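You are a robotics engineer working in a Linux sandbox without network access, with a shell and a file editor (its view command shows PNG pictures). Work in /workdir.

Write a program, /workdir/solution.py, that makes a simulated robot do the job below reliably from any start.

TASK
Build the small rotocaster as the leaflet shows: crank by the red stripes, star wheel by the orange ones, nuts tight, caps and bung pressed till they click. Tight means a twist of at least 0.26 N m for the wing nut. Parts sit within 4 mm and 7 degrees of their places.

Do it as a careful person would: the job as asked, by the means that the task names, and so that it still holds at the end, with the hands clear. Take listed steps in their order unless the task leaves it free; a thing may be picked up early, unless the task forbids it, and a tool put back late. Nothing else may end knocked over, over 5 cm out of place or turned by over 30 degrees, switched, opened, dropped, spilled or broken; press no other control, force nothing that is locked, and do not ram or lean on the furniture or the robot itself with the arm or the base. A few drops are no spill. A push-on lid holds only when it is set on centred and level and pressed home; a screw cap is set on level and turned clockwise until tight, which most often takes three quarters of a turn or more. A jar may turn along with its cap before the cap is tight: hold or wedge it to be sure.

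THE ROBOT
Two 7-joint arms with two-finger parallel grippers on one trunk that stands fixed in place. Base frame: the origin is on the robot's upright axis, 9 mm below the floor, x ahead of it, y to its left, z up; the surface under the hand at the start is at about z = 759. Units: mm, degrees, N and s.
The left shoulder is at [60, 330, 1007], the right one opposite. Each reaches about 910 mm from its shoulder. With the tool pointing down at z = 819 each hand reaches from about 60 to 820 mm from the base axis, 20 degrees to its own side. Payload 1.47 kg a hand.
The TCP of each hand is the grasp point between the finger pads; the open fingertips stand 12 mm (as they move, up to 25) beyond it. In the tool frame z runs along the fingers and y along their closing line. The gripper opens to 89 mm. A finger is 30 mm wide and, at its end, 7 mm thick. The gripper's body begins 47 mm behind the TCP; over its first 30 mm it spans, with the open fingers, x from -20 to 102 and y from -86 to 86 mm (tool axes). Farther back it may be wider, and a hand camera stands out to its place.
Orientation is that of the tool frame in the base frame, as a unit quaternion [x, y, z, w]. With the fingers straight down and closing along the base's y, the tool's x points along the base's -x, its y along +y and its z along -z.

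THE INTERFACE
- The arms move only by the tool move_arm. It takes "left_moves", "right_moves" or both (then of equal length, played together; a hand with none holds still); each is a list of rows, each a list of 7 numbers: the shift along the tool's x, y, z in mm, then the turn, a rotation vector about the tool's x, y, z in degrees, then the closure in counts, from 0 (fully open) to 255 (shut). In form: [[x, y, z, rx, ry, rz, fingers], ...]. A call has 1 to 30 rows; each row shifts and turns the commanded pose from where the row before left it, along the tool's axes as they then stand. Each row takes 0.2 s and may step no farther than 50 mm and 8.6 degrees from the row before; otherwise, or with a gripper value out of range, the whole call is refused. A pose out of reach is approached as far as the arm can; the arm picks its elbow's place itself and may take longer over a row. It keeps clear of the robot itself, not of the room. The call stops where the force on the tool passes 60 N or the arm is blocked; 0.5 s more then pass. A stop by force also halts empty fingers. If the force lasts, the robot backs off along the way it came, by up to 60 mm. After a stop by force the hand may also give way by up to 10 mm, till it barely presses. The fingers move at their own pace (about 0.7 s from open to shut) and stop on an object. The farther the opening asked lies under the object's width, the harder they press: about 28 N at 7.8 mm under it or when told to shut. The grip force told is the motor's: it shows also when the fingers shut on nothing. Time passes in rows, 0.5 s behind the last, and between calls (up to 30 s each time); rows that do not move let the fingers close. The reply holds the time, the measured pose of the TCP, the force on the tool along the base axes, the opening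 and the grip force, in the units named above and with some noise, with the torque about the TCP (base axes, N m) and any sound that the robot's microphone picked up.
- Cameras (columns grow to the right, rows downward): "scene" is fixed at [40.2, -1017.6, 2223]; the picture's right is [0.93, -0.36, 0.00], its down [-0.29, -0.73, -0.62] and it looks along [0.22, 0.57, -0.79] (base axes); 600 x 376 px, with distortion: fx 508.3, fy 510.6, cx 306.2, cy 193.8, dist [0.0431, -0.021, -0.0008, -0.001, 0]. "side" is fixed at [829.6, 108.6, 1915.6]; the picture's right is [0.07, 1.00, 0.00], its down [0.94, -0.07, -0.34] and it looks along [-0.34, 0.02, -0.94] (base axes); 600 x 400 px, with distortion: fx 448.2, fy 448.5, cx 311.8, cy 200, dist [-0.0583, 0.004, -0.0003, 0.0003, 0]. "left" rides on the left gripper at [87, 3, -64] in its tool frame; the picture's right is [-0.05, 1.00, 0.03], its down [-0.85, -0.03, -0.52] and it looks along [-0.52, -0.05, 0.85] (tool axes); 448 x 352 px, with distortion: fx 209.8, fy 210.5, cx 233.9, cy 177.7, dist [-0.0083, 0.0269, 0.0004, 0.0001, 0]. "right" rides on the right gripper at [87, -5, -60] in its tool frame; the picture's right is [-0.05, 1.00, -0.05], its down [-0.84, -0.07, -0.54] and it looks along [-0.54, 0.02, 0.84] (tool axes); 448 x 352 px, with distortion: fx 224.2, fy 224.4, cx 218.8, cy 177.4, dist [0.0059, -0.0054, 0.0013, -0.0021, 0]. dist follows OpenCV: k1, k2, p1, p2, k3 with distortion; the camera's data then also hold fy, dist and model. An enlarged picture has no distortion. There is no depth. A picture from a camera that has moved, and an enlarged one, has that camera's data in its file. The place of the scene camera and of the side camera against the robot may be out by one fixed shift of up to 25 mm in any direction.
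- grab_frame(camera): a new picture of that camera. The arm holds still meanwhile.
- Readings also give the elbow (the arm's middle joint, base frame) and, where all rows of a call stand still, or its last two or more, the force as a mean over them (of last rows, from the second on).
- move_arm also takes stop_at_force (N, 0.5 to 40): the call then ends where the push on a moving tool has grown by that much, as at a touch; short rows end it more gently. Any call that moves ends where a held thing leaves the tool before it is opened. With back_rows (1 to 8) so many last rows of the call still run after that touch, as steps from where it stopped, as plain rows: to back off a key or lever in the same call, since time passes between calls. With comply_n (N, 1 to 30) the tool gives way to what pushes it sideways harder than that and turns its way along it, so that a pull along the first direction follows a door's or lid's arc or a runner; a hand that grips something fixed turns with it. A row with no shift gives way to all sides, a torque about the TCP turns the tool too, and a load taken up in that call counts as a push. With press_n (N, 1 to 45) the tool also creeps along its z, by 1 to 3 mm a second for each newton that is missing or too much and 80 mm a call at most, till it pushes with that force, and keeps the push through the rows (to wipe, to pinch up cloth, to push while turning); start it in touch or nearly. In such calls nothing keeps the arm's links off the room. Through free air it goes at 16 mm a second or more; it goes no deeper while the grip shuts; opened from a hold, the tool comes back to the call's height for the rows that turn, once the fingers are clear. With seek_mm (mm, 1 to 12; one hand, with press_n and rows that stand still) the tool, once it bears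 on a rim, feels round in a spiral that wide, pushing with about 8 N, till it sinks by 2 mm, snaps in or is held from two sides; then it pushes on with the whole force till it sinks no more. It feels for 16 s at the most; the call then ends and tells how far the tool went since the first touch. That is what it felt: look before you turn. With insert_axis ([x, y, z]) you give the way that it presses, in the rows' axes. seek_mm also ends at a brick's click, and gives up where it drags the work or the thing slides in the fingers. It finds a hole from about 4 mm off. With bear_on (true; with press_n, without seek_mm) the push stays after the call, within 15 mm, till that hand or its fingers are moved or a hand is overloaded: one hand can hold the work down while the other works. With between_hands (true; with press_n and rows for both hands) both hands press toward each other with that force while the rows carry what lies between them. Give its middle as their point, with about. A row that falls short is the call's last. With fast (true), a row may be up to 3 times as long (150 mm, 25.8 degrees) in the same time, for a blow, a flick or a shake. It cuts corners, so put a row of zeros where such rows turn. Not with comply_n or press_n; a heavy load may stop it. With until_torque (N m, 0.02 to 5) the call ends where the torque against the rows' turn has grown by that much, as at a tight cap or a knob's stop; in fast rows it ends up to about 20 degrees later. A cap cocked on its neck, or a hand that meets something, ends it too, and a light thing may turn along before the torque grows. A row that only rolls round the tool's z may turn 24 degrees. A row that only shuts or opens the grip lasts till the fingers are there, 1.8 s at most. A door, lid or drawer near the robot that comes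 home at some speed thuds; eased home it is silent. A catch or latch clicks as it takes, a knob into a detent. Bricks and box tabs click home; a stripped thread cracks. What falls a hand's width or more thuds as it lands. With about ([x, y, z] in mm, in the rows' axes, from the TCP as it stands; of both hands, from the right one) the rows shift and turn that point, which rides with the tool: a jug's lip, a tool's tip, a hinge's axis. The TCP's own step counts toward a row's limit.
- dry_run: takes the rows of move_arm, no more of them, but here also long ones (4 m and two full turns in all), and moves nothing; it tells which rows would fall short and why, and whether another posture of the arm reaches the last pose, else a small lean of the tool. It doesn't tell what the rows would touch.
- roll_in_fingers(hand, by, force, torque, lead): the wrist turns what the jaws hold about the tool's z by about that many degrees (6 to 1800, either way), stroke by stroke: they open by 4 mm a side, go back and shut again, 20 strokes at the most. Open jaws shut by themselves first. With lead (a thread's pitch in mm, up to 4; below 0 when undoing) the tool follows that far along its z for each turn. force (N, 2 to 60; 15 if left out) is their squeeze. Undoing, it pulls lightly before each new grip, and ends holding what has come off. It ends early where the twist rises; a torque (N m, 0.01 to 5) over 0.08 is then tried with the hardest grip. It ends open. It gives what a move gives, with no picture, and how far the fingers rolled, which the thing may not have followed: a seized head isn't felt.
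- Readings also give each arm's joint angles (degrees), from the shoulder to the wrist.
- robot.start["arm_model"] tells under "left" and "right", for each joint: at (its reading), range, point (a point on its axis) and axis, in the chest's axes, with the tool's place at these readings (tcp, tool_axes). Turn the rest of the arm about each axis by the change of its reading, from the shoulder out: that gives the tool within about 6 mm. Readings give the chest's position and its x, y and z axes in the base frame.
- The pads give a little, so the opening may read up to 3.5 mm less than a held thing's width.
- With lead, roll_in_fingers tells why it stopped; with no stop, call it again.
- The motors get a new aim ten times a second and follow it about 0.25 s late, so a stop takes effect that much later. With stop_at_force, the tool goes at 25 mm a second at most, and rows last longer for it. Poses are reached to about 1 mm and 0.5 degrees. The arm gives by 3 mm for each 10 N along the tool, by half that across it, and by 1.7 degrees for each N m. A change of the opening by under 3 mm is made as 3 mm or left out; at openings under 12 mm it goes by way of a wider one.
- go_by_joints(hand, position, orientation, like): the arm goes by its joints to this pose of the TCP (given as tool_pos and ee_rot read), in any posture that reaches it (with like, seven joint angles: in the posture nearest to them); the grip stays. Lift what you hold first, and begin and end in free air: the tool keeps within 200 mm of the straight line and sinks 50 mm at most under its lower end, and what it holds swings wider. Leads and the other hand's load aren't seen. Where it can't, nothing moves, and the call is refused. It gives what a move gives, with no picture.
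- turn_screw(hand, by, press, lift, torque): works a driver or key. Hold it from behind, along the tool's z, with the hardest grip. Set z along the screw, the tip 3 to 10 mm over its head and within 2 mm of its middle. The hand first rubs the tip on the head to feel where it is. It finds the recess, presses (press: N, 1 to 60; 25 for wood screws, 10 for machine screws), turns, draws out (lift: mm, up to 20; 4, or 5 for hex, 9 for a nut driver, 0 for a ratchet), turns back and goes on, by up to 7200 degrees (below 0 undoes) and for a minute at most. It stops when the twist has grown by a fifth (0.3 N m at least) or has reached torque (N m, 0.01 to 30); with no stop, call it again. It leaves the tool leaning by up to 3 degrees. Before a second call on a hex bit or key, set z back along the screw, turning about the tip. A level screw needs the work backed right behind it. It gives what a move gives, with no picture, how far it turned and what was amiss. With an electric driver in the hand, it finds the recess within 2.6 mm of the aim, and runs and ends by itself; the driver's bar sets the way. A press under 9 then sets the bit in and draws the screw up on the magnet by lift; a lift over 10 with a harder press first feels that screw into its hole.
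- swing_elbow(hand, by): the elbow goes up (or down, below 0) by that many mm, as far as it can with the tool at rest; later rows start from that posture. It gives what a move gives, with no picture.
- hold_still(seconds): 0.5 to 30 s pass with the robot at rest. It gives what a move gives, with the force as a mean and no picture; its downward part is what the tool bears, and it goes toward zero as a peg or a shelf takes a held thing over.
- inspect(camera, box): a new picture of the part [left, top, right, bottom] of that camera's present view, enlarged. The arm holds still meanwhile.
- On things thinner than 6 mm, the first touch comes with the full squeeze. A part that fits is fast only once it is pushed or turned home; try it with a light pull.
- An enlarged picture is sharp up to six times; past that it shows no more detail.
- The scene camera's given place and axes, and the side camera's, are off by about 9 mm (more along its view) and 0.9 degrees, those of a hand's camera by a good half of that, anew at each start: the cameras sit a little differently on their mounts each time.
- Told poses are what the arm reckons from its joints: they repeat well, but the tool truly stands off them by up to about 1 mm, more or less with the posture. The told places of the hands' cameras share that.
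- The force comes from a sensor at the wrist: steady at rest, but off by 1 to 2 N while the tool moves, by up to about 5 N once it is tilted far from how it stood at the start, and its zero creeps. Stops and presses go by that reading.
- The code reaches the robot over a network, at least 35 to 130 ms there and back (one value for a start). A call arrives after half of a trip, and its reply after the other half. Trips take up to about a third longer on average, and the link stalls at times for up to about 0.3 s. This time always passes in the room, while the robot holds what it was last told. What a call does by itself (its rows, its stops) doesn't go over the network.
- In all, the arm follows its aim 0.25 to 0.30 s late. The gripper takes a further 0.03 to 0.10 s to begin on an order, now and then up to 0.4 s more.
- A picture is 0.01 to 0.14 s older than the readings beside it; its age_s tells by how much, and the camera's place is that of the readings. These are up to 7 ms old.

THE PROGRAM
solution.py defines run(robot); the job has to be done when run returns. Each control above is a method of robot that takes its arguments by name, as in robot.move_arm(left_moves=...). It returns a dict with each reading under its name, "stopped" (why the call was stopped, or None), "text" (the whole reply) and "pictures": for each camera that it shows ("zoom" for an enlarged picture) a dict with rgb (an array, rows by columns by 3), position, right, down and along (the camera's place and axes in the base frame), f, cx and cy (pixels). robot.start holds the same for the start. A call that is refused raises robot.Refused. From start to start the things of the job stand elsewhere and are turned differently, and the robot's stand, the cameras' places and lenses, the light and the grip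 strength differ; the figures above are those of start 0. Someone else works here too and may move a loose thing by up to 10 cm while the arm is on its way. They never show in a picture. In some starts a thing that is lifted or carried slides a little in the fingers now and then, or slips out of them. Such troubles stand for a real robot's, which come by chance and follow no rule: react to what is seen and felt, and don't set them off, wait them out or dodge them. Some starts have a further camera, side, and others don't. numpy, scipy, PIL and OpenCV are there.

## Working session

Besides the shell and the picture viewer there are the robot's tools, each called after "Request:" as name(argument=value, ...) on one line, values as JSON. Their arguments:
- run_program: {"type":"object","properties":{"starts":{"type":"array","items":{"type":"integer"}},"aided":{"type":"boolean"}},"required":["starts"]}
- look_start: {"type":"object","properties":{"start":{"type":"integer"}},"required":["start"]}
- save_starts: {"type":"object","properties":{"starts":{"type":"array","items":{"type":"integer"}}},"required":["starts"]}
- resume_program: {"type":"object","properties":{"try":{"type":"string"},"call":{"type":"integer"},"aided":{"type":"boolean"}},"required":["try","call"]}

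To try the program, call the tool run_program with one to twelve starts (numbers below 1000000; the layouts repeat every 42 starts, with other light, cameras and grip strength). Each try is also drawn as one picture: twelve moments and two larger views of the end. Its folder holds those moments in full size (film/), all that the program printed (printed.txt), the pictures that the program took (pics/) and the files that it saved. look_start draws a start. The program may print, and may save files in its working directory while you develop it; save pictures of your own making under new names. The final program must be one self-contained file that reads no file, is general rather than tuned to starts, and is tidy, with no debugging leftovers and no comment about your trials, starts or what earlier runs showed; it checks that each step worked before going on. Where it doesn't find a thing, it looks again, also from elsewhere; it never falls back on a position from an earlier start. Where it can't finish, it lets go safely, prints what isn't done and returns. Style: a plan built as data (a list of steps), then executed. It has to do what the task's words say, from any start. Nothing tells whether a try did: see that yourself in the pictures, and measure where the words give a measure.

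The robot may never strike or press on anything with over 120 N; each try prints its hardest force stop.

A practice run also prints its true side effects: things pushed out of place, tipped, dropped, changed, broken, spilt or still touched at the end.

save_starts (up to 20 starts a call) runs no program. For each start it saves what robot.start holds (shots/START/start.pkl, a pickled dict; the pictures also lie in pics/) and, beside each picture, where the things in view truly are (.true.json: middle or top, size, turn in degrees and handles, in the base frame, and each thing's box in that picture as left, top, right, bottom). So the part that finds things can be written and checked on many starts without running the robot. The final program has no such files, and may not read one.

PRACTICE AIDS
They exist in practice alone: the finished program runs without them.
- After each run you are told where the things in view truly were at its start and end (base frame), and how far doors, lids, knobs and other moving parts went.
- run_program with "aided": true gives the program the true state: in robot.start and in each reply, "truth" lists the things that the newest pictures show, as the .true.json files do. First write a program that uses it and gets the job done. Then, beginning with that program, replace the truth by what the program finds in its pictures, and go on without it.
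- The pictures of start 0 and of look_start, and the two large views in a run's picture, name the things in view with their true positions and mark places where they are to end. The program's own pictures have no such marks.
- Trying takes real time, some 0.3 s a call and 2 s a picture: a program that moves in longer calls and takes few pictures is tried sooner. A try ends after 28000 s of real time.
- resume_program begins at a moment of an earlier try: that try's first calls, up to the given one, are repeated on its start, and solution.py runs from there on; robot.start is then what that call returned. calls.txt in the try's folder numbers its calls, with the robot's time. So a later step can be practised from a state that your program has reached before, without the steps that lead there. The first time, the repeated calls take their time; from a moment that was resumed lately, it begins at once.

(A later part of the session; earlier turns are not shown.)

```bash
cd /workdir && cat src/c_vision.py src/cc_spotting.py
```

```text
# ---------------------------------------------------------------------------
# Pictures, and fitting shapes to their edges
# ---------------------------------------------------------------------------


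class View:
    """A picture without distortion; its camera sits at `mount` on something at `carrier`."""

    def __init__(self, picture, carrier=np.eye(4), mount=None):
        self.K = np.array([[picture["f"], 0, picture["cx"] - 0.5],
                           [0, picture.get("fy", picture["f"]), picture["cy"] - 0.5], [0, 0, 1]])
        self.rgb = np.asarray(picture["rgb"]).astype(np.float32)
        if "dist" in picture:
            self.rgb = cv2.undistort(self.rgb, self.K, np.array(picture["dist"], float))
        self.size = np.array(self.rgb.shape[1::-1])
        self.carrier, self.arm, self.screens, self.outlines = carrier, None, [], {}
        self.mount = inverse(carrier) @ camera_pose(picture) if mount is None else mount
        self.light = cv2.GaussianBlur((self.rgb + 10) ** 2, (0, 0), 0.7)

    @property
    def pose(self):
        return self.carrier @ self.mount

    @property
    def eye(self):
        return self.pose[:3, 3]

    def palette(self):
        return Palette(self)

    def project(self, points, camera=None):
        p = carry(inverse(self.pose if camera is None else camera), points) @ self.K.T
        return p[..., :2] / np.maximum(p[..., 2:], 1.0)

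    def shows(self, pixels, margin=0):
        return ((pixels >= margin) & (pixels <= self.size - 1 - margin)).all(-1)

    def rays(self, pixels):
        pixels = np.asarray(pixels, float)
        flat = (pixels - self.K[:2, 2]) / np.diag(self.K)[:2]
        return np.concatenate([flat, np.ones_like(flat[..., :1])], -1) @ self.pose[:3, :3].T

    def on_level(self, pixels, z):
        rays = self.rays(pixels)
        return self.eye + rays * (z - self.eye[2]) / np.minimum(rays[..., 2:], -1e-3)

    def grain(self, point):
        """How many mm a pixel covers at this point."""
        return max((point - self.eye) @ self.pose[:3, 2], 40) / self.K[0, 0]


def camera_pose(picture):
    axes = np.array([picture["right"], picture["down"], picture["along"]], float).T
    return pose(picture["position"], Rotation.from_matrix(axes).as_matrix())


def sample(image, pixels):
    pixels = np.asarray(pixels, np.float32)
    flat = pixels.reshape(len(pixels), -1, 2)
    values = cv2.remap(image, flat, None, cv2.INTER_LINEAR, borderMode=cv2.BORDER_REPLICATE)
    return values.reshape(pixels.shape[:-1] + image.shape[2:])


def unhidden(points, eye, screens):
    """Which points are in plain sight past the (shape, pose) pairs in screens."""
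    free = np.ones(len(points), bool)
    for shape, T in screens:
        off_line = np.cross(carry(T, shape.middle) - eye, unit(points - eye))
        near = free & (np.linalg.norm(off_line, axis=1) < shape.radius)
        if near.any():
            back = inverse(T)
            free[near] = ~shape.hides(carry(back, points[near]), carry(back, eye))
    return free


def visible_edges(view, shape, T, screens=(), most=10000):
    """Edge points that the view should show: indices, pixels, outward normals, is on the outline."""
    eye = carry(inverse(T), view.eye)
    facing = np.einsum("nkj,nj->nk", shape.sides, unit(eye - shape.points))
    outline = (facing.max(1) > 0) & (facing.min(1) <= 0)
    points = carry(T, shape.points)
    pixels = view.project(points)
    crease = ~shape.smooth & (facing.min(1) > 0.12)
    index = np.flatnonzero((outline | crease) & view.shows(pixels, 3))
    index = index[::len(index) // most + 1]
    lifted = carry(T, shape.points[index] + (BEVEL + 0.05) * shape.sides[index].sum(1))
    index = index[unhidden(lifted, view.eye, [(shape, T), *view.screens, *screens])]
    pixels = pixels[index]
    along = unit(view.project(carry(T, shape.points[index] + 0.1 * shape.tangents[index])) - pixels)
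    normals = along[:, ::-1] * [1, -1]
    front = shape.sides[index, facing[index].argmax(1)]
    inward = np.cross(front, shape.tangents[index])
    inward *= -np.sign((inward * shape.sides[index].sum(1)).sum(1))[:, None]
    inside = view.project(carry(T, shape.points[index] + 0.1 * inward)) - pixels
    normals *= np.where((normals * inside).sum(1) > 0, -1, 1)[:, None]
    return index, pixels, normals, outline[index]


def edge_profiles(view, pixels, normals, steps):
    """How strong an edge lies at each inner step along the normals: in light, and in grey levels."""
    along = normals[:, None, None, ::-1] * [1, -1] * np.array([-2.5, -1, 1, 2.5])[:, None, None]
    strips = sample(view.light, pixels[:, None, None] + along + normals[:, None, None] * steps[:, None])
    one, other = (strips[:, 0] + strips[:, 1]) / 2, (strips[:, 2] + strips[:, 3]) / 2
    agreement = np.einsum("nsc,nsc->ns", one[:, 2:] - one[:, :-2], other[:, 2:] - other[:, :-2])
    contrast = np.sqrt(np.maximum(agreement, 0))
    return contrast, contrast / (2 * np.sqrt((one + other)[:, 1:-1] @ np.full(3, 1 / 6)))


def find_edges(view, pixels, normals, reach):
    """For each pixel, how far along its normal the likeliest edge lies, and that edge's contrast."""
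    if not len(pixels):
        return np.zeros((2, 0))
    steps = np.arange(-int(reach) - 2, int(reach) + 3)
    contrast, levels = edge_profiles(view, pixels, normals, steps)
    before, here, after = contrast[:, :-2], contrast[:, 1:-1], contrast[:, 2:]
    steps, levels = steps[2:-2], ((here >= before) & (here > after)) * levels[:, 1:-1]
    rows, best = np.arange(len(pixels)), (levels / (levels + 12) * np.exp(-(steps / reach) ** 2)).argmax(1)
    before, here, after = before[rows, best], here[rows, best], after[rows, best]
    fine = np.clip((after - before) / np.maximum(2 * (2 * here - before - after), 1e-6), -0.5, 0.5)
    return steps[best] + fine, levels[rows, best]


def edge_motions(view, shape, T, frame, screens, most):
    """Visible edge pixels, their normals, and how far each moves per mm or degree that the frame moves."""
    index, pixels, normals, _ = visible_edges(view, shape, T, screens, most)
    points, axes = carry(T, shape.points[index]), frame[:3, :3].T[:, None]
    moves = np.concatenate([axes + 0 * points, np.radians(np.cross(axes, points - frame[:3, 3]))])
    return pixels, normals, ((view.project(points + moves * 1e-3) - pixels) * normals).sum(-1).T * 1e3


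def rough_step(shape, T, views, frame, spread, screens, slack):
    """The move, in units of the spread, that brings the most edges onto edges up to `slack` mm away."""
    profiles, motions, half = [], [], 24
    for view in views:
        pixels, normals, motion = edge_motions(view, shape, T, frame, screens, 60 + 150 // len(views))
        if len(pixels):
            stride = max(slack / view.grain(carry(T, shape.middle)) / half, 0.6)
            levels = edge_profiles(view, pixels, normals, np.arange(-half - 1, half + 2) * stride)[1]
            profiles.append(levels / (levels + 12))
            motions.append(motion * spread / stride)
    best, random = np.zeros((1, 6)), np.random.default_rng(0)
    for width, blur in ((1, 4), (0.5, 3), (0.3, 2), (0.17, 1), (0.1, 1), (0.05, 0)) if profiles else ():
        wide = cv2.blur(cv2.dilate(np.vstack(profiles), np.ones((1, blur | 1))), (2 * blur + 1, 1))
        trials = np.vstack([best, np.resize(best, (500, 6)) + random.normal(0, 0.6 * width, (500, 6))])
        at = np.clip(trials @ np.vstack(motions).T + half + 0.5, 0, 2 * half).astype(int)
        scores = wide[np.arange(len(wide)), at].mean(1) - 0.008 * (trials ** 2).sum(1)
        best = trials[np.argsort(-scores)[:15]]
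    return best[0]


def fit(shape, T, views, spread, screens=(), slack=0.0, axes=np.eye(3), pivot=None):
    """The pose near T at which the shape's edges lie best on those in the pictures.

    spread tells how far it may be shifted along the axes and turned about them round the pivot;
    slack, in mm, how far to search for edges that may be more than a millimetre off.
    """
    frame = pose(carry(T, shape.middle) if pivot is None else pivot, axes)
    within, spread = inverse(frame) @ T, np.array(spread, float)
    views = [view for view in views if view.shows(view.project(carry(T, shape.skin))).any()]
    x = rough_step(shape, T, views, frame, spread, screens, slack) if slack else np.zeros(6)
    for reach in (1.5 + slack / 10, 1 + slack / 30, 0.6, None):
        moved = frame @ nudged(np.eye(4), x * spread)
        T = moved @ within
        if reach is None or not views:
            return T
        rows = []
        for view in views:
            pixels, normals, motion = edge_motions(view, shape, T, moved, screens, 400)
            grain = view.grain(carry(T, shape.middle))
            noise, pixel_reach = np.hypot(0.35, 0.15 / grain), np.clip(reach / grain, 2, 20)
            offsets, contrast = find_edges(view, pixels, normals, pixel_reach)
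            weights = np.clip((contrast - 2) / 10, 0, 1) * min(1, 40 / (len(pixels) + 1)) / noise ** 2
            rows.append(np.c_[motion * spread, offsets, weights, np.tile([2 * noise, pixel_reach], (len(pixels), 1))])
        J, (offsets, weights, finest, widest) = np.vstack(rows)[:, :6], np.vstack(rows)[:, 6:].T
        step = np.zeros(6)
        for k in range(1, 9):
            w = weights / (1 + ((J @ step - offsets) / np.maximum(finest, widest / k)) ** 2) ** 2
            step = np.linalg.solve(J.T @ (J * w[:, None]) + np.eye(6), J.T @ (w * offsets) - x)
        x = x + step


def on_table(slack, turning=5):
    """The spread of a thing that may have been pushed about, but lies as it lay."""
    return [slack, slack, 0.001, 0.001, 0.001, turning]


def support(shape, T, views, screens=()):
    """The share of the shape's visible edges that the pictures do show; all directions count alike."""
    borne, total = 0.0, 3.0
    for view in views:
        _, pixels, normals, outline = visible_edges(view, shape, T, screens, 400)
        tolerance = np.hypot(0.9, 0.4 / view.grain(carry(T, shape.middle)))
        offsets, contrast = find_edges(view, pixels, normals, 2 * tolerance)
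        crowding = ((normals @ normals.T) ** 4).mean(1) if len(pixels) else 1
        weights = np.where(outline, 0.5, 0.25) / np.maximum(crowding, 0.12)
        borne += weights @ (np.clip((contrast - 1) / 3, 0, 1) / (1 + (offsets / tolerance) ** 4))
        total += weights.sum()
    return borne / total
# ---------------------------------------------------------------------------
# Spotting things by their colours
# ---------------------------------------------------------------------------

# As logarithms of ratios to the blue table: redness, blueness, their spread, least and most brightness.
COLOURS = {
    "table": (0, 0, 0.045, -0.45, 0.2), "blue": (-0.27, 0.3, 0.13, -1.3, 0.4),
    "green": (-0.38, -0.54, 0.18, -1.2, 0.6), "red": (0.9, -0.2, 0.18, -1, 0.5),
    "orange": (0.62, -0.8, 0.17, -0.7, 0.7), "brown": (0.55, -0.53, 0.14, -1, 0.2),
    "ochre": (0.27, -0.8, 0.17, -0.8, 0.8), "yellow": (0.22, -1.1, 0.2, -0.8, 0.8),
    "wood": (0.24, -0.58, 0.15, -0.5, 0.8), "pale": (0.18, -0.32, 0.11, -0.3, 1.1),
    "white": (0.13, -0.2, 0.08, -0.1, 1.2), "paper": (0.17, -0.27, 0.14, -0.3, 1.2),
    "slate": (0.12, -0.19, 0.07, -0.6, 0.1), "black": (0.1, -0.14, 0.08, -2, -0.35),
    "steel": (0.1, -0.13, 0.09, 0.25, 1.5)}
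RIVALS = {"table": [], "orange": ["wood"], "brown": ["wood"]}


def tints(rgb):
    """Each pixel's redness, blueness and brightness against the table's."""
    logs = np.log(cv2.GaussianBlur(rgb, (0, 0), 0.7) + 8)
    tint = np.dstack([logs[..., 0] - logs[..., 1], logs[..., 2] - logs[..., 1], logs.mean(-1)])
    blueness = tint[..., 1] - tint[..., 0]
    table = (blueness > 0.1) & (blueness < 0.55) & (tint[..., 2] > 3.9)
    if table.mean() < 0.03:
        return tint - [-0.12, 0.15, np.median(tint[..., 2]) - 0.4]
    for _ in range(2):
        tint -= np.median(tint[table], axis=0)
        table = (np.abs(tint) < [0.06, 0.06, 0.5]).all(-1)
    coarse = cv2.resize(np.dstack([tint * table[..., None], table]), None, None, 0.125, 0.125, cv2.INTER_AREA)
    local = cv2.resize(cv2.GaussianBlur(coarse, (0, 0), 5), table.shape[::-1])
    return tint - local[..., :3] / (local[..., 3:] + 0.02)


class Palette(dict):
    """For each colour, how much every pixel of a view looks like it rather than like the table."""

    def __init__(self, view):
        self.tint, self.blank = tints(view.rgb), view.rgb.max(-1) == 0
        self.contrast = (np.array(np.gradient(np.sqrt(view.light), axis=(0, 1))) ** 2).sum((0, 3))
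        table = cv2.erode(np.uint8(cv2.blur(self["table"], (7, 7)) > 0.6), np.ones((13, 13)))
        if table.any():
            paint(table, np.argwhere(table)[:, ::-1], 1)
        self.over_table = cv2.dilate(table, np.ones((11, 11))) > 0

    def likeness(self, colour):
        red, blue, spread, dark, bright = COLOURS[colour]
        redness, blueness, brightness = self.tint.transpose(2, 0, 1)
        beyond = (brightness - np.clip(brightness, dark, bright)) / 0.12
        return np.exp(-(((redness - red) ** 2 + (blueness - blue) ** 2) / spread ** 2 + beyond ** 2) / 2)

    def __missing__(self, colour):
        own = self.likeness(colour)
        rivals = sum(self.likeness(other) for other in RIVALS.get(colour, ["table"]))
        self[colour] = (1.12 * own / (own + rivals + 0.12)).astype(np.float32)
        return self[colour]


def hull(pixels):
    return cv2.convexHull(np.rint(pixels * 8).astype(np.int32))


def paint(canvas, pixels, value):
    cv2.fillConvexPoly(canvas, hull(pixels), value, shift=3)


def covered(view, screens):
    """The pixels that show any of the screens."""
    canvas = np.zeros(view.size[::-1], np.uint8)
    for shape, T in screens:
        key = (shape, T.tobytes(), view.mount.tobytes())
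        if key not in view.outlines:
            pixels = np.clip(view.project(carry(T, shape.vertices)), -5000, 5000)
            ahead = (carry(T, shape.vertices) - view.eye) @ view.pose[:3, 2] > 0
            view.outlines[key] = [hull(pixels[span]) for span in shape.spans if ahead[span].any()]
        for outline in view.outlines[key]:
            cv2.fillConvexPoly(canvas, outline, 1, shift=3)
    return cv2.dilate(canvas, np.ones((5, 5))) > 0


def blind(view, screens):
    """The pixels in which nothing new can be seen."""
    return covered(view, [*view.screens, *screens]) | view.palette.blank


class Matcher:
    """Compares drawings of a shape with the colours of a view whose pixels are `grain` mm wide."""
    BORDER, UNSEEN = 100, 0.3

    def __init__(self, view, shape, hidden, grain):
        zoom = np.clip(3 * grain / np.sqrt(shape.radius), 0.1, 1)
        self.view, self.shape, self.zoom = view, shape, zoom
        self.colours = sorted({solid.colour for solid in shape.solids})
        maps = [view.palette[colour] for colour in self.colours]
        maps = [np.where(hidden, np.float32(self.UNSEEN), m) for m in maps + [np.max(maps, axis=0)]]
        self.maps = [np.pad(cv2.resize(m, None, None, zoom, zoom, cv2.INTER_AREA), self.BORDER,
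                            constant_values=self.UNSEEN) for m in maps]

    def best(self, T, reach):
        """How well the shape can be made to match by moving it up to `reach` pixels, and its pose then."""
        points = carry(T, self.shape.vertices)
        pixels = (np.clip(self.view.project(points), -5000, 5000) + 0.5) * self.zoom - 0.5 + self.BORDER
        reach = int(reach * self.zoom)
        low = np.maximum(pixels.min(0) - 3, reach).astype(int)
        high = np.minimum(pixels.max(0) + 5, np.array(self.maps[0].shape[::-1]) - reach).astype(int)
        if (high - low < 3).any():
            return 0.0, T
        labels = np.zeros((high - low)[::-1] * 3, np.uint8)
        corners = (pixels - low) * 3 + 1
        for i in np.argsort(np.maximum.reduceat(points[:, 2], [span.start for span in self.shape.spans])):
            paint(labels, corners[self.shape.spans[i]], self.colours.index(self.shape.solids[i].colour) + 1)
        labels = labels[1::3, 1::3]
        areas = [labels == i + 1 for i in range(len(self.colours))]
        weights = np.sqrt([area.sum() + 1e-6 for area in areas])
        areas.append((cv2.dilate(labels, np.ones((5, 5))) > 0) & (labels == 0))
        window = tuple(slice(a - reach, b + reach) for a, b in zip(low[::-1], high[::-1]))
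        scores = sum(cv2.matchTemplate(m[window], np.float32(area * weight / max(area.sum(), 1)), cv2.TM_CCORR)
                     for m, area, weight in zip(self.maps, areas, [*weights / weights.sum(), -0.6]))
        _, score, _, at = cv2.minMaxLoc(scores)
        middle = carry(T, self.shape.middle)
        moved = self.view.on_level(self.view.project(middle) + (np.array(at) - reach) / self.zoom, middle[2])
        return score, shifted(T, moved - middle)


def blobs(view, colour, hidden):
    """Yields the centre, half the extent and the area, in pixels, of each patch of a colour."""
    mask = (view.palette[colour] > 0.5) & view.palette.over_table & ~hidden
    joined = cv2.morphologyEx(mask.astype(np.uint8), cv2.MORPH_CLOSE, np.ones((3, 3)))
    _, _, stats, centres = cv2.connectedComponentsWithStats(joined)
    for i in np.argsort(-stats[1:, 4])[:6] + 1:
        yield centres[i], stats[i, 2:4].max() / 2, stats[i, 4]


def attitudes(up, symmetry, step):
    """The distinct ways, `step` degrees apart, in which a thing can lie with this axis up."""
    level = turn(X * 180) if up[2] < -0.99 else turn(unit(np.cross(up, Z)) * angle(up, Z))
    folds = sum(angle(R @ up, up) < 1 for R in symmetry)
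    return [turn(Z * yaw) @ level for yaw in np.arange(0, 360 / folds if folds < 12 else 1, step)]


def explained(view, shape, T, hidden):
    """The share of the contrast within the shape's outline that its own edges account for."""
    pixels = visible_edges(view, shape, T)[1]
    rows, columns = np.nonzero(covered(view, [(shape, T)]) & ~hidden)
    if not len(rows) or not len(pixels):
        return 0.0
    near = 1.5 + shape.spacing / 2 / view.grain(carry(T, shape.middle))
    distances = cKDTree(pixels).query(np.c_[columns, rows], distance_upper_bound=near)[0]
    contrast = view.palette.contrast[rows, columns]
    return contrast @ (distances < near) / (contrast.sum() + 1e-6)


def exposure(view, shape, T, screens):
    """From 0 to 1, how plainly the view would show the shape at T; and the screens that hide much of it."""
    points = carry(T, shape.skin[::len(shape.skin) // 60 + 1])
    pixels = view.project(points)
    shown = view.shows(pixels) & (sample(view.rgb, pixels).max(-1) > 0)
    if shown.mean() < 0.2:
        return 0.0, []
    screens = [*view.screens, *screens]
    free = [unhidden(points, view.eye, [screen]) for screen in screens]
    return np.all([shown, *free], axis=0).mean() ** 3, [screen for screen, f in zip(screens, free) if f.mean() < 0.7]


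def merit(shape, T, views, screens):
    """From 0 to 1, how well the views bear out that the shape stands at T."""
    total, weights = 0.0, 0.1
    for view in views:
        weight, in_front = exposure(view, shape, T, screens)
        if weight > 0.01:
            hidden = blind(view, in_front)
            colours = Matcher(view, shape, hidden, view.grain(carry(T, shape.middle))).best(T, 0)[0]
            edges = support(shape, T, [view], screens) * explained(view, shape, T, hidden)
            total, weights = total + weight * np.sqrt(max(colours, 0) * edges), weights + weight
    return total / weights


def spot(view, shape, kind, ups, levels, screens):
    """Yields (score, pose) for what may be this shape, lying at one of the levels with one of the axes up."""
    hidden = blind(view, screens)
    marks = np.vstack([solid.vertices for solid in shape.solids if solid.colour == kind.colour])
    mark, least_area = (marks.min(0) + marks.max(0)) / 2, np.prod(np.sort(np.ptp(marks, axis=0))[1:]) / 12
    for centre, extent, area in blobs(view, kind.colour, hidden):
        grain = view.grain(view.on_level(centre, levels[0]))
        if area * grain ** 2 < least_area:
            continue
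        matcher, trials = Matcher(view, shape, hidden, grain), []
        for floor, up in itertools.product(levels, ups):
            for R in attitudes(up, kind.symmetry, np.clip(800 / shape.radius, 6, 15)):
                height = floor - ((shape.vertices - mark) @ R[2]).min()
                T = pose(view.on_level(centre, height) - R @ mark, R)
                trials.append(matcher.best(T, min(extent, 60) + 0.3 * shape.radius / grain))
        least = max(0.2, max(score for score, _ in trials) - 0.15)
        yield from (trial for trial in trials if trial[0] > least)


def distinct(trials, shape, kind, most):
    """The poses of the best (score, pose) trials, leaving out near repeats and crowds at one place."""
    kept = []
    for _, T in sorted(trials, key=lambda trial: -trial[0]):
        near = [U for U in kept if np.linalg.norm(carry(T, shape.middle) - carry(U, shape.middle)) < shape.radius / 2]
        alike = any(np.trace(U[:3, :3].T @ T[:3, :3] @ R) > 2.8 for U in near for R in kind.symmetry)
        if len(kept) < most and len(near) < 4 and not alike:
            kept.append(T)
    return kept
```

```bash
cd /workdir && cat src/f_survey.py src/g_planning.py
```

```text
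# ---------------------------------------------------------------------------
# Looking over the bench
# ---------------------------------------------------------------------------

# Where the cameras look down from, each as (x, y to the arm's own side, roll).
FIRST_LOOK = [(350, 500, -45), (600, 575, 45), (550, 425, -90), (600, 125, -90), (500, 125, -45)]
SECOND_LOOK = [(450, 550, 90), (720, 450, -45), (700, 220, 0), (450, 275, 0), (350, 80, 45)]
# Close views, each as (roll, lean sideways, lean outward).
CLOSE_LOOKS = [(-90, 18, -8), (0, 0, -38), (90, -18, -8)]
CALIBRATION_LOOKS = [(-135, 0, 0), (-90, 32, 0), (-45, 0, -15), (0, 0, -40), (45, -32, 0), (90, 0, 20), (135, 0, -10)]
TALL_PARTS = ["inner frame", "rest", "upright"]
CREDIBLE, FAINT = 0.36, 0.12


def looking_down(arm, eye, roll):
    """The tool pose that has the camera at the eye, or as near as it gets, looking about straight down."""
    R = turn(Z * (heading(eye - arm.shoulder) + arm.outward * roll)) @ tool_axes(0, Y * -30)
    return arm.within_reach(arm.with_camera_at(eye, R))


def look_over(bench, places):
    views = []
    for arm in sorted(bench.arms, key=lambda arm: arm is not bench.active):
        arm.set_gap(0)
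        for x, y, roll in places:
            bench.travel(arm, looking_down(arm, np.array([x, y * arm.outward, bench.table + 440]), roll))
            views.append(arm.picture())
    return views


def ranked(shape, poses, views, screens, kind):
    """(merit, pose) for each of the poses once it is fitted to all views; the best comes first."""
    results, slack = [], 5 + shape.radius / 12
    for T in poses:
        T = fit(shape, T, views, on_table(0.6 * slack, min(10, 400 / shape.radius)), screens, slack)
        usual = max(T[2, :3] @ R @ up for R in kind.symmetry for up in kind.ups) > 0.95
        results.append((merit(shape, T, views, screens) * (1 if usual else 0.85), T))
    return sorted(results, key=lambda result: -result[0])


def calibrate(bench, views):
    """Fits the board's place, the kit's size, the table's height and the cameras' mounts together."""
    board, sightings = bench.placed["board"], []
    for view in views:
        T, screens = board.pose, bench.screens(board)
        for slack in (25, 8):
            T = fit(board.shape, T, [view], np.array([1, 1, 1, 0.1, 0.1, 0.1]) * slack / 2.5, screens, slack)
        points = board.shape.points[visible_edges(view, board.shape, T, screens)[0]]
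        if len(points) > 350 and support(board.shape, T, [view], screens) > 0.68:
            sightings.append((view, points[::30] / bench.scale, view.project(carry(T, points[::30]))))
    spread = np.r_[20, 20, 20, 5, 0.1, np.tile([5, 5, 6, 0.5, 0.5, 0.5], 2)]

    def unpack(x):
        x = x * spread
        mounts = {arm: nudged(arm.told_mount, twist) for arm, twist in zip(bench.arms, x[5:].reshape(2, 6))}
        return nudged(board.pose, [*x[:3], 0, 0, x[3]]), bench.scale + x[4], mounts

    def misses(x):
        T, scale, mounts = unpack(x)
        return np.concatenate([x / 4] + [
            (view.project(carry(T, points * scale), view.carrier @ mounts[view.arm]) - pixels).ravel()
            * view.grain(board.middle) / (0.2 + 0.001 * np.linalg.norm(view.eye - board.middle))
            for view, points, pixels in sightings])

    board.pose, bench.scale, mounts = unpack(least_squares(misses, 0 * spread, loss="soft_l1").x)
    board.shape, bench.table = bench.shape("board"), board.pose[2, 3]
    for view in views:
        view.mount = view.arm.mount = mounts[view.arm]


def find_board(bench, views):
    """Finds the board while neither its size nor the table's height is known."""
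    shape, kind, best = bench.shape("board"), Kind(1, "red", SINGLE), (0.25, None, None)
    for view in sorted(views, key=lambda view: -(view.palette["wood"] * view.palette.over_table).sum())[:4]:
        for T in distinct(spot(view, shape, kind, [Z], [bench.table], []), shape, kind, 3):
            for slack in (25, 10):
                T = fit(shape, T, [view], [slack / 2, slack / 2, slack, 0.5, 0.5, 2], slack=slack)
            best = max(best, (merit(shape, T, [view], []), T, view.eye), key=lambda entry: entry[0])
    _, T, eye = best
    if T is not None:
        bench.scale = (eye[2] - bench.table) / (eye[2] - T[2, 3])
        T = pose(eye + (T[:3, 3] - eye) * bench.scale, turn(Z * heading(T[:3, 0])))
        bench.placed["board"] = bench.add("board", T)
        calibrate(bench, views)
    return T is not None


def map_table(bench, views):
    """Notes where bare table was seen, and finds the leaflet by the gap that its foot leaves in that."""
    points = cell_points(bench.table)
    for view in views:
        pixels = view.project(points)
        bare = view.palette["table"] * view.palette.over_table * ~blind(view, [])
        bench.bare = np.maximum(bench.bare, sample(bare, pixels) * view.shows(pixels))
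    evidence, best = np.float32(bench.bare > 0.5), (-np.inf, None)
    paint(evidence, footprint(bench.placed["board"]), 0.6)
    for yaw in range(-30, 31, 3):
        offsets = np.dstack([*(np.indices((121, 121)) - 60) * CELL]) @ turn(Z * yaw)[:2, :2]
        ahead, aside = offsets[..., 0], np.abs(offsets[..., 1])
        zones = [(-2, (ahead > 0) & (ahead < 180) & (aside < 207)), (1, (ahead < 0) & (ahead > -30) & (aside < 207)),
                 (1, (ahead > 0) & (ahead < 150) & (aside > 207) & (aside < 240))]
        scores = cv2.filter2D(evidence, -1, sum(weight * zone / zone.sum() for weight, zone in zones))
        _, score, _, at = cv2.minMaxLoc(scores)
        best = max(best, (score, pose(points[at[::-1]], turn(Z * yaw))), key=lambda entry: entry[0])
    bench.add("leaflet", fit(bench.shape("leaflet"), best[1], views, on_table(8, 2), bench.screens(), 15))


def find_rack(bench, views):
    shape, kind, screens = bench.shape("full rack"), Kind(1, "wood", SINGLE), bench.screens()
    trials = [trial for view in views for trial in spot(view, shape, kind, [Z], [bench.table], screens)]
    for score, T in ranked(shape, distinct(trials, shape, kind, 4), views, screens, kind)[:1]:
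        if score > CREDIBLE:
            bench.add("rack", T)


def candidates(bench, name, views, thorough):
    """(merit, pose) for all that looks like this part and is no other known thing; the best comes first."""
    shape, kind, results = bench.shape(name), KINDS[name], []
    for rack in bench.named("rack"):
        places = [rack.pose @ bench.sized(T) for part, T in RACK_PLACES if part == name]
        results += [(1.3 * score, T) for score, T in ranked(shape, places, views, bench.screens(), kind)]
    if thorough or sum(score > CREDIBLE for score, _ in results) < kind.count:
        grounds = [(bench.table, ())] + [(bench.table + 21 * bench.scale, [bench.placed["board"]])] * thorough
        for level, ground in grounds:
            screens, ups = bench.screens(*ground), kind.ups + kind.odd_ups * thorough
            trials = [(score, T) for view in views for score, T in spot(view, shape, kind, ups, [level], screens)
                      if on_board(bench, carry(T, shape.middle)) == bool(ground)]
            results += ranked(shape, distinct(trials, shape, kind, 4 * kind.count + 3), views, bench.screens(), kind)
    return sorted(results, key=lambda result: -result[0])


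def on_board(bench, point):
    board = bench.placed["board"]
    return bool((np.abs(carry(inverse(board.pose), point)) < board.shape.vertices.max(0))[:2].all())


def missing(bench):
    return [name for name, kind in KINDS.items() if len(bench.named(name)) < kind.count]


def is_new(bench, name, T):
    middle = carry(T, bench.shape(name).middle)
    return name in missing(bench) and all(
        np.linalg.norm(middle - other.middle) > min(other.shape.radius, 40) for other in bench.named(name))


def find_parts(bench, views, names, thorough=False):
    """Adds the parts that the views show and that are not known yet."""
    if not bench.named("rack"):
        find_rack(bench, views)
    for name in names:
        for score, T in candidates(bench, name, views, thorough):
            if score > CREDIBLE and is_new(bench, name, T):
                bench.add(name, T)


def close_ups(bench, arm, points, looks, distance, margin):
    """Yields enlarged pictures of the points from several sides."""
    middle, obstacles = (points.min(0) + points.max(0)) / 2, bench.obstacles()
    arm.set_gap(0)
    for roll, sideways, outward in looks:
        R = turn(Z * arm.bearing(pose(middle))) @ tool_axes(roll, (sideways, outward, 0))
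        T = arm.with_camera_at(middle - distance * R @ unit([-0.3, 0, 1]), R)
        for _ in range(2):
            T = arm.within_reach(T)
            T = shifted(T, Z * obstacles.rise(shifted(T, -12 * Z), hand_points(0)))
        if arm.posture(T) is not None:
            bench.travel(arm, T)
            yield arm.look(points, margin)


def survey(bench):
    """Finds everything on the bench and calibrates the hand cameras."""
    for arm in bench.arms:
        arm.move(shifted(arm.aim, Z * max(1080 - arm.aim[2, 3], 1)))
        arm.rejoin(arm.parking)
    views = look_over(bench, FIRST_LOOK)
    if not find_board(bench, views):
        views += look_over(bench, SECOND_LOOK)
        if not find_board(bench, views):
            raise Trouble("the base board is nowhere to be seen")
    map_table(bench, views)
    find_parts(bench, views, TALL_PARTS)
    corners = bench.placed["board"].corners
    close = [view for arm in bench.arms[::-1] for view in close_ups(bench, arm, corners, CALIBRATION_LOOKS, 170, 1.0)]
    for _ in range(2):
        calibrate(bench, views + close)
    del bench.things[1:]
    map_table(bench, views)
    find_parts(bench, views, KINDS)
    for thing in bench.things:
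        if thing.name in KINDS:
            paint(bench.bare, footprint(thing, 15), 1)
    for name in missing(bench):
        views += search(bench, name, views)


def nearest_arm(bench, point):
    return min(bench.arms, key=lambda arm: np.linalg.norm(point - arm.shoulder) - 120 * (arm is bench.active))


def examine(bench, thing):
    """Looks at a thing from several sides and works out how it lies, be that askew; returns the merit of that."""
    shape, screens, random = thing.shape, bench.screens(thing), np.random.default_rng(0)
    around = thing.middle + (shape.radius + 25) * np.vstack([np.eye(3), -np.eye(3)])
    views = list(close_ups(bench, nearest_arm(bench, thing.middle), around, CLOSE_LOOKS, 150 + shape.radius, 1.3))
    best = 0.0
    for count, wildness in enumerate([0] + [0.1, 0.3, 1, 1, 3, 3] * 20):
        middle = pose(shape.middle)
        T = nudged(thing.pose @ middle, random.normal(0, np.repeat([6 * min(wildness, 1), 40 * wildness], 3)))
        T = T @ inverse(middle)
        for slack in (10, 3):
            T = fit(shape, T, views, np.repeat([0.4, 25 / shape.radius], 3) * slack, screens, slack)
        score = merit(shape, T, views, screens) * (carry(T, shape.vertices)[:, 2].min() > bench.table - 3)
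        if score > best:
            best, thing.pose = score, T
        if best < count / 400 or best > CREDIBLE and support(shape, thing.pose, views, screens) > 0.7:
            break
    return best


def take_stock(bench, views):
    """Follows the loose things that the views show, and forgets those that have left their places."""
    for thing in bench.present():
        screens = bench.screens(thing)
        plain = [view for view in views if exposure(view, thing.shape, thing.pose, screens)[0] > 0.4]
        if plain and not thing.host and thing.name in KINDS:
            T = fit(thing.shape, thing.pose, plain, on_table(3), screens, 6)
            if support(thing.shape, T, plain, screens) < 0.4 and merit(thing.shape, T, plain, screens) < 0.25:
                bench.things.remove(thing)
    find_parts(bench, views, missing(bench))


def search(bench, name, known_views=(), near=None):
    """Searches for a part, first near where it was last; returns the new views."""
    views, rejected = [], []
    for places in (None, SECOND_LOOK, FIRST_LOOK):
        if name not in missing(bench):
            break
        if places:
            views += look_over(bench, places)
        elif near is not None:
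            ground = [*near[:2], bench.table] + 200 * np.array([X, -X, Y, -Y])
            views += close_ups(bench, nearest_arm(bench, near), ground, CLOSE_LOOKS, 400, 3)
        if views:
            take_stock(bench, views)
        found = candidates(bench, name, [*known_views, *views], True) if name in missing(bench) else []
        tried = len(rejected)
        for score, T in found:
            fresh = all(np.linalg.norm(T[:3, 3] - point) > 20 for point in rejected)
            if score > FAINT and fresh and len(rejected) < tried + 2 and is_new(bench, name, T):
                thing = bench.add(name, T)
                if examine(bench, thing) < CREDIBLE:
                    bench.things.remove(thing)
                    rejected.append(T[:3, 3])
    return views


def find_build(bench):
    """Finds the board again, with all that is built on it."""
    board, kind = bench.placed["board"], Kind(1, "red", SINGLE)
    views = list(close_ups(bench, nearest_arm(bench, board.middle), board.corners, CLOSE_LOOKS, 450, 3))
    trials = [trial for view in views for trial in spot(view, board.shape, kind, [Z], [bench.table], [])]
    score, T = ranked(board.shape, [board.pose, *distinct(trials, board.shape, kind, 4)], views, [], kind)[0]
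    if score < FAINT:
        raise Trouble("the base board can't be made out")
    bench.shift(board, T)
    take_stock(bench, views)
# ---------------------------------------------------------------------------
# Choosing the arm and the grip
# ---------------------------------------------------------------------------

# A point between the pads, the closing line, the width there, how far the fingertips may go past
# the point, and how much worse this grip is than the best.
Grip = collections.namedtuple("Grip", "point axis width deepest cost", defaults=(0,))
CAP_GRIPS = [Grip((0, 0, 11), X, 38.6, 8), Grip((0, 0, 14), Y, 14.2, 5.5, 1)]
MOULD_GRIPS = [Grip((0, 0, 16), Y, 53.8, 11), Grip((0, 0, 16), X, 69.8, 11, 1)]
GRIPS = {
    "peg": [Grip((0, 0, 38), Y, 14, 14)],
    "rest": [Grip((0, 0, 102), Y, 36, 20), Grip((0, 0, 100), X, 80, 20, 4)],
    "upright": [Grip((0, 0, 125), Y, 15, 20), Grip((0, 0, 134), X, 28, 8, 2)],
    "outer frame": [grip for a, b in itertools.product((1, -1), repeat=2) for grip in (
        Grip((106.5 * a, 38 * b, 17), X, 14.2, 14), Grip((36 * a, 78.1 * b, 8), Y, 14, 5.5, 3))],
    "inner frame": [Grip((x, y, 17), Y, 12.1, 14) for x in (-27, 27) for y in (-52.15, 52.15)],
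    "blue cap": CAP_GRIPS, "black cap": CAP_GRIPS,
    "crank": [Grip((35, -52, 0), Y, 17.8, 5.5), Grip((7.8, 0, 0), X, 15.6, 5.5, 2)],
    "star wheel": [Grip((0, 0, 17), X, 42.4, 36), Grip((0, 0, 13), Y, 14, 14, 1)],
    "lower mould": MOULD_GRIPS, "upper mould": MOULD_GRIPS,
    "batten": [Grip((0, 0, 5.5), Y, 32, 3.5), Grip((28, 0, 5.5), Y, 32, 3.5, 3)],
    "wing nut": [Grip((0, 0, 16), Y, 3.2, 3.5)],
    "bung": [Grip((0, 0, 18), Y, 18, 8)],
}
DEPTHS, SIDE_SHIFTS = (36, 20, 14, 11, 8, 5.5, 3.5, 1.5), (0, -6, 6, -11, 11)
MOST_LEAN, MOST_COST, RELAY_COST = 62, 45, 15
HOP = 6  # how far over the table a part may be let go when the fingers touch down first

# hold is the part's pose in the tool frame; start and goal are its poses before and after.
Transfer = collections.namedtuple("Transfer", "cost arm hold width start goal")


def alike(thing, T):
    """All poses in which the thing looks as it does at T."""
    middle = thing.shape.middle
    return [T @ pose(middle - R @ middle, R) for R in KINDS[thing.name].symmetry]


def lean_cost(T):
    """Leaning is bad, the more so with the camera low; pads that slope can't be trusted."""
    camera, slope, along = np.moveaxis(T[..., 2, :3], -1, 0)
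    lean = np.degrees(np.arccos(np.clip(-along, -1, 1)))
    cost = (lean / 18) ** 2 + 4 * np.minimum(camera, 0) ** 2 + 40 * slope ** 2
    return np.where(lean < MOST_LEAN, cost, np.inf)


def reach_cost(arm, T, rise):
    """How awkward T and the way down to it are for the arm."""
    slack = np.inf
    for P in (T, shifted(T, Z * rise)):
        joints = arm.posture(P)
        if joints is None:
            return np.inf
        slack = min(slack, arm.slack(joints))
    return max(20 - slack, 0) * 0.2


def room_cost(obstacles, T, width, back=0 * Z):
    """How tight it is for the hand at T, shut and a little open, coming from above and then from `back`."""
    room = obstacles.clearance(T, width)
    for offset in (0 * Z, back + 12 * Z, back + 35 * Z, back + 80 * Z) + (back,) * bool(back.any()):
        if room > 1.2:
            room = min(room, obstacles.clearance(shifted(T, offset), min(width + 6, FULL_GAP)))
    return max(4 - room, 0) if room > 1.2 else np.inf


def easiest(bench, poses, gap, *touched):
    """The arm, and that one of the tool poses, which it reaches best without touching other things."""
    obstacles, best = bench.obstacles(*touched), (np.inf, None, None)
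    for T, arm in itertools.product(sorted(poses, key=lean_cost), bench.arms):
        cost = lean_cost(T) + (arm is not bench.active)
        if cost < best[0]:
            cost += reach_cost(arm, T, obstacles.rise(T, hand_points(0)))
        if cost < best[0]:
            best = min(best, (cost + room_cost(obstacles, T, gap), arm, T), key=lambda entry: entry[0])
    if best[1] is None:
        raise Trouble("neither hand can get there")
    return best[1:]


def seats(bench, grip, R):
    """(cost, tool pose within the part) for each way to seat the pads at a grip; the best comes first."""
    point, reach = np.array(grip.point) * bench.scale, tip_reach(grip.width * bench.scale)
    return sorted(((0.15 * abs(aside) + 3 * np.log(grip.deepest / depth + 1) - 2,
                    pose(point + R @ [aside, 0, depth * bench.scale - reach], R))
                   for depth in DEPTHS if depth <= grip.deepest for aside in SIDE_SHIFTS), key=lambda seat: seat[0])


def orientations(grip):
    """The ways in which the tool may point at a grip, as rotations within the part."""
    for side, tilt in itertools.product((1, -1), np.arange(0, 360, 7.5)):
        y, z = side * grip.axis, turn(grip.axis * tilt) @ -Z
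        yield np.column_stack([np.cross(y, z), y, z])


def free_spots(bench, thing):
    """Roomy places on the table: a handy one for each arm, and two that both may reach."""
    free = np.uint8(bench.bare > 0.5)
    for other in bench.things:
        if other is not thing:
            paint(free, footprint(other), 0)
    room = cv2.distanceTransform(free, cv2.DIST_L2, 5) * CELL - 0.9 * thing.shape.radius
    points = cell_points(bench.table)
    stretch = [np.abs(np.linalg.norm((points - arm.shoulder)[..., :2], axis=-1) - 450) for arm in bench.arms]
    spots, taken = [], room < 5
    for awkward in (np.maximum(*stretch),) * 2 + tuple(stretch):
        worth = np.minimum(room, 70) - np.maximum(awkward - 60, 0) / 3 - np.linalg.norm(points - thing.middle, axis=-1) / 30
        if not taken.all():
            spots.append(points[~taken][worth[~taken].argmax()])
            taken = taken | (np.linalg.norm(points - spots[-1], axis=-1) < 60)
    return spots


def lying(thing, spots, up):
    """Poses in which the thing can be set down at the spots with this axis up."""
    shape = thing.shape
    return [pose(spot - R @ shape.middle * [1, 1, 0] - Z * (shape.vertices @ R[2]).min(), R)
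            for spot in spots for R in attitudes(up, KINDS[thing.name].symmetry, 45)]


def route_cost(route):
    return sum(transfer.cost + RELAY_COST for transfer in route) - RELAY_COST if route else np.inf


class Planner:
    """Finds ways to move one thing while all else stands still."""

    def __init__(self, bench, thing):
        self.bench, self.thing, self.obstacles, self.known = bench, thing, bench.obstacles(thing), {}
        self.itself = Obstacles([Thing(thing.name, thing.shape, np.eye(4))], -np.inf)

    def recall(self, function, *arguments):
        key = (function, *[np.int32(a * 100 + 1e6 + 0.3).tobytes() if isinstance(a, np.ndarray) else a for a in arguments])
            self.known[key] = function(*arguments)

    def reach(self, arm, T):
        points = np.vstack([hand_points(40), Z * 25 - T[2, :3] * np.ptp(self.thing.shape.vertices[:, 2])])
        return reach_cost(arm, T, max(self.obstacles.rise(T, points), 50))

    def best_end(self, arm, poses, grasp, seat, width, back, worst):
        """(cost, pose) for that one of the part's poses at which the arm holds it best."""
        best, leans = (np.inf, None), lean_cost(poses @ grasp)
        for i in np.argsort(leans.round(2), kind="stable"):
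            cost = leans[i]
            if cost < worst:
                cost += self.recall(self.reach, arm, poses[i] @ grasp)
            if cost < worst:
                cost += self.recall(room_cost, self.obstacles, poses[i] @ seat, width, back)
            if cost < worst:
                best, worst = (cost, poses[i]), cost - 1 - (len(poses) > 8) * 2
        return best

    def transfer(self, starts, goals, back, worst):
        """The best way to bring the thing with one grip from one of the starts to one of the goals, or None."""
        ends = [np.array([U for T in poses for U in alike(self.thing, T)]) for poses in (starts, goals)]
        order, worst, best = np.argsort([len(poses) for poses in ends]), min(worst, MOST_COST), None
        options = [([lean_cost(poses @ pose(R=R)).min() for poses in ends] + [grip.cost], grip, R)
                   for grip in GRIPS[self.thing.name] for R in orientations(grip)]
        for least, grip, R in sorted(options, key=lambda option: sum(option[0])):
            width = grip.width * self.bench.scale
            ways = seats(self.bench, grip, R) if sum(least) < worst and width < FULL_GAP - 2 else []
            for (seat_cost, seat), arm in itertools.product(ways, self.bench.arms):
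                costs, chosen = least + [seat_cost + 0.4 * (arm is not self.bench.active)], [None, None]
                if sum(costs) >= worst or self.recall(self.itself.clearance, seat, width + 3) < 1:
                    continue
                for i in order:
                    if sum(costs) < worst:
                        costs[i], chosen[i] = self.best_end(
                            arm, ends[i], ways[0][1], seat, width, back * i, worst - sum(costs) + costs[i])
                if sum(costs) < worst:
                    worst, best = sum(costs) - 0.3, Transfer(sum(costs), arm, inverse(seat), width, *chosen)
        return best

    def route(self, goals, back, legs, worst=np.inf):
        """Up to so many transfers that bring the thing to a goal, by way of the table; [] if there are none."""
        direct, kind = self.transfer([self.thing.pose], goals, back, worst), KINDS[self.thing.name]
        best, worst = ([direct], direct.cost) if direct else ([], worst)
        for up in kind.ups + kind.odd_ups * (legs > 2) if legs > 1 and worst > RELAY_COST + 3 else ():
            stops = lying(self.thing, self.recall(free_spots, self.bench, self.thing), up)
            last = stops and self.transfer(stops, goals, back, worst - RELAY_COST)
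            if last:
                seat = inverse(last.hold)
                stops = [shifted(T, Z * HOP) for T in stops if self.best_end(
                    last.arm, np.array(alike(self.thing, T)), seat, seat, last.width, 0 * Z, last.cost + 3)[0] < np.inf]
                first = stops and self.route(stops, 0 * Z, legs - 1, worst - RELAY_COST - last.cost)
                if first:
                    best, worst = first + [last], route_cost(first + [last])
        return best
```

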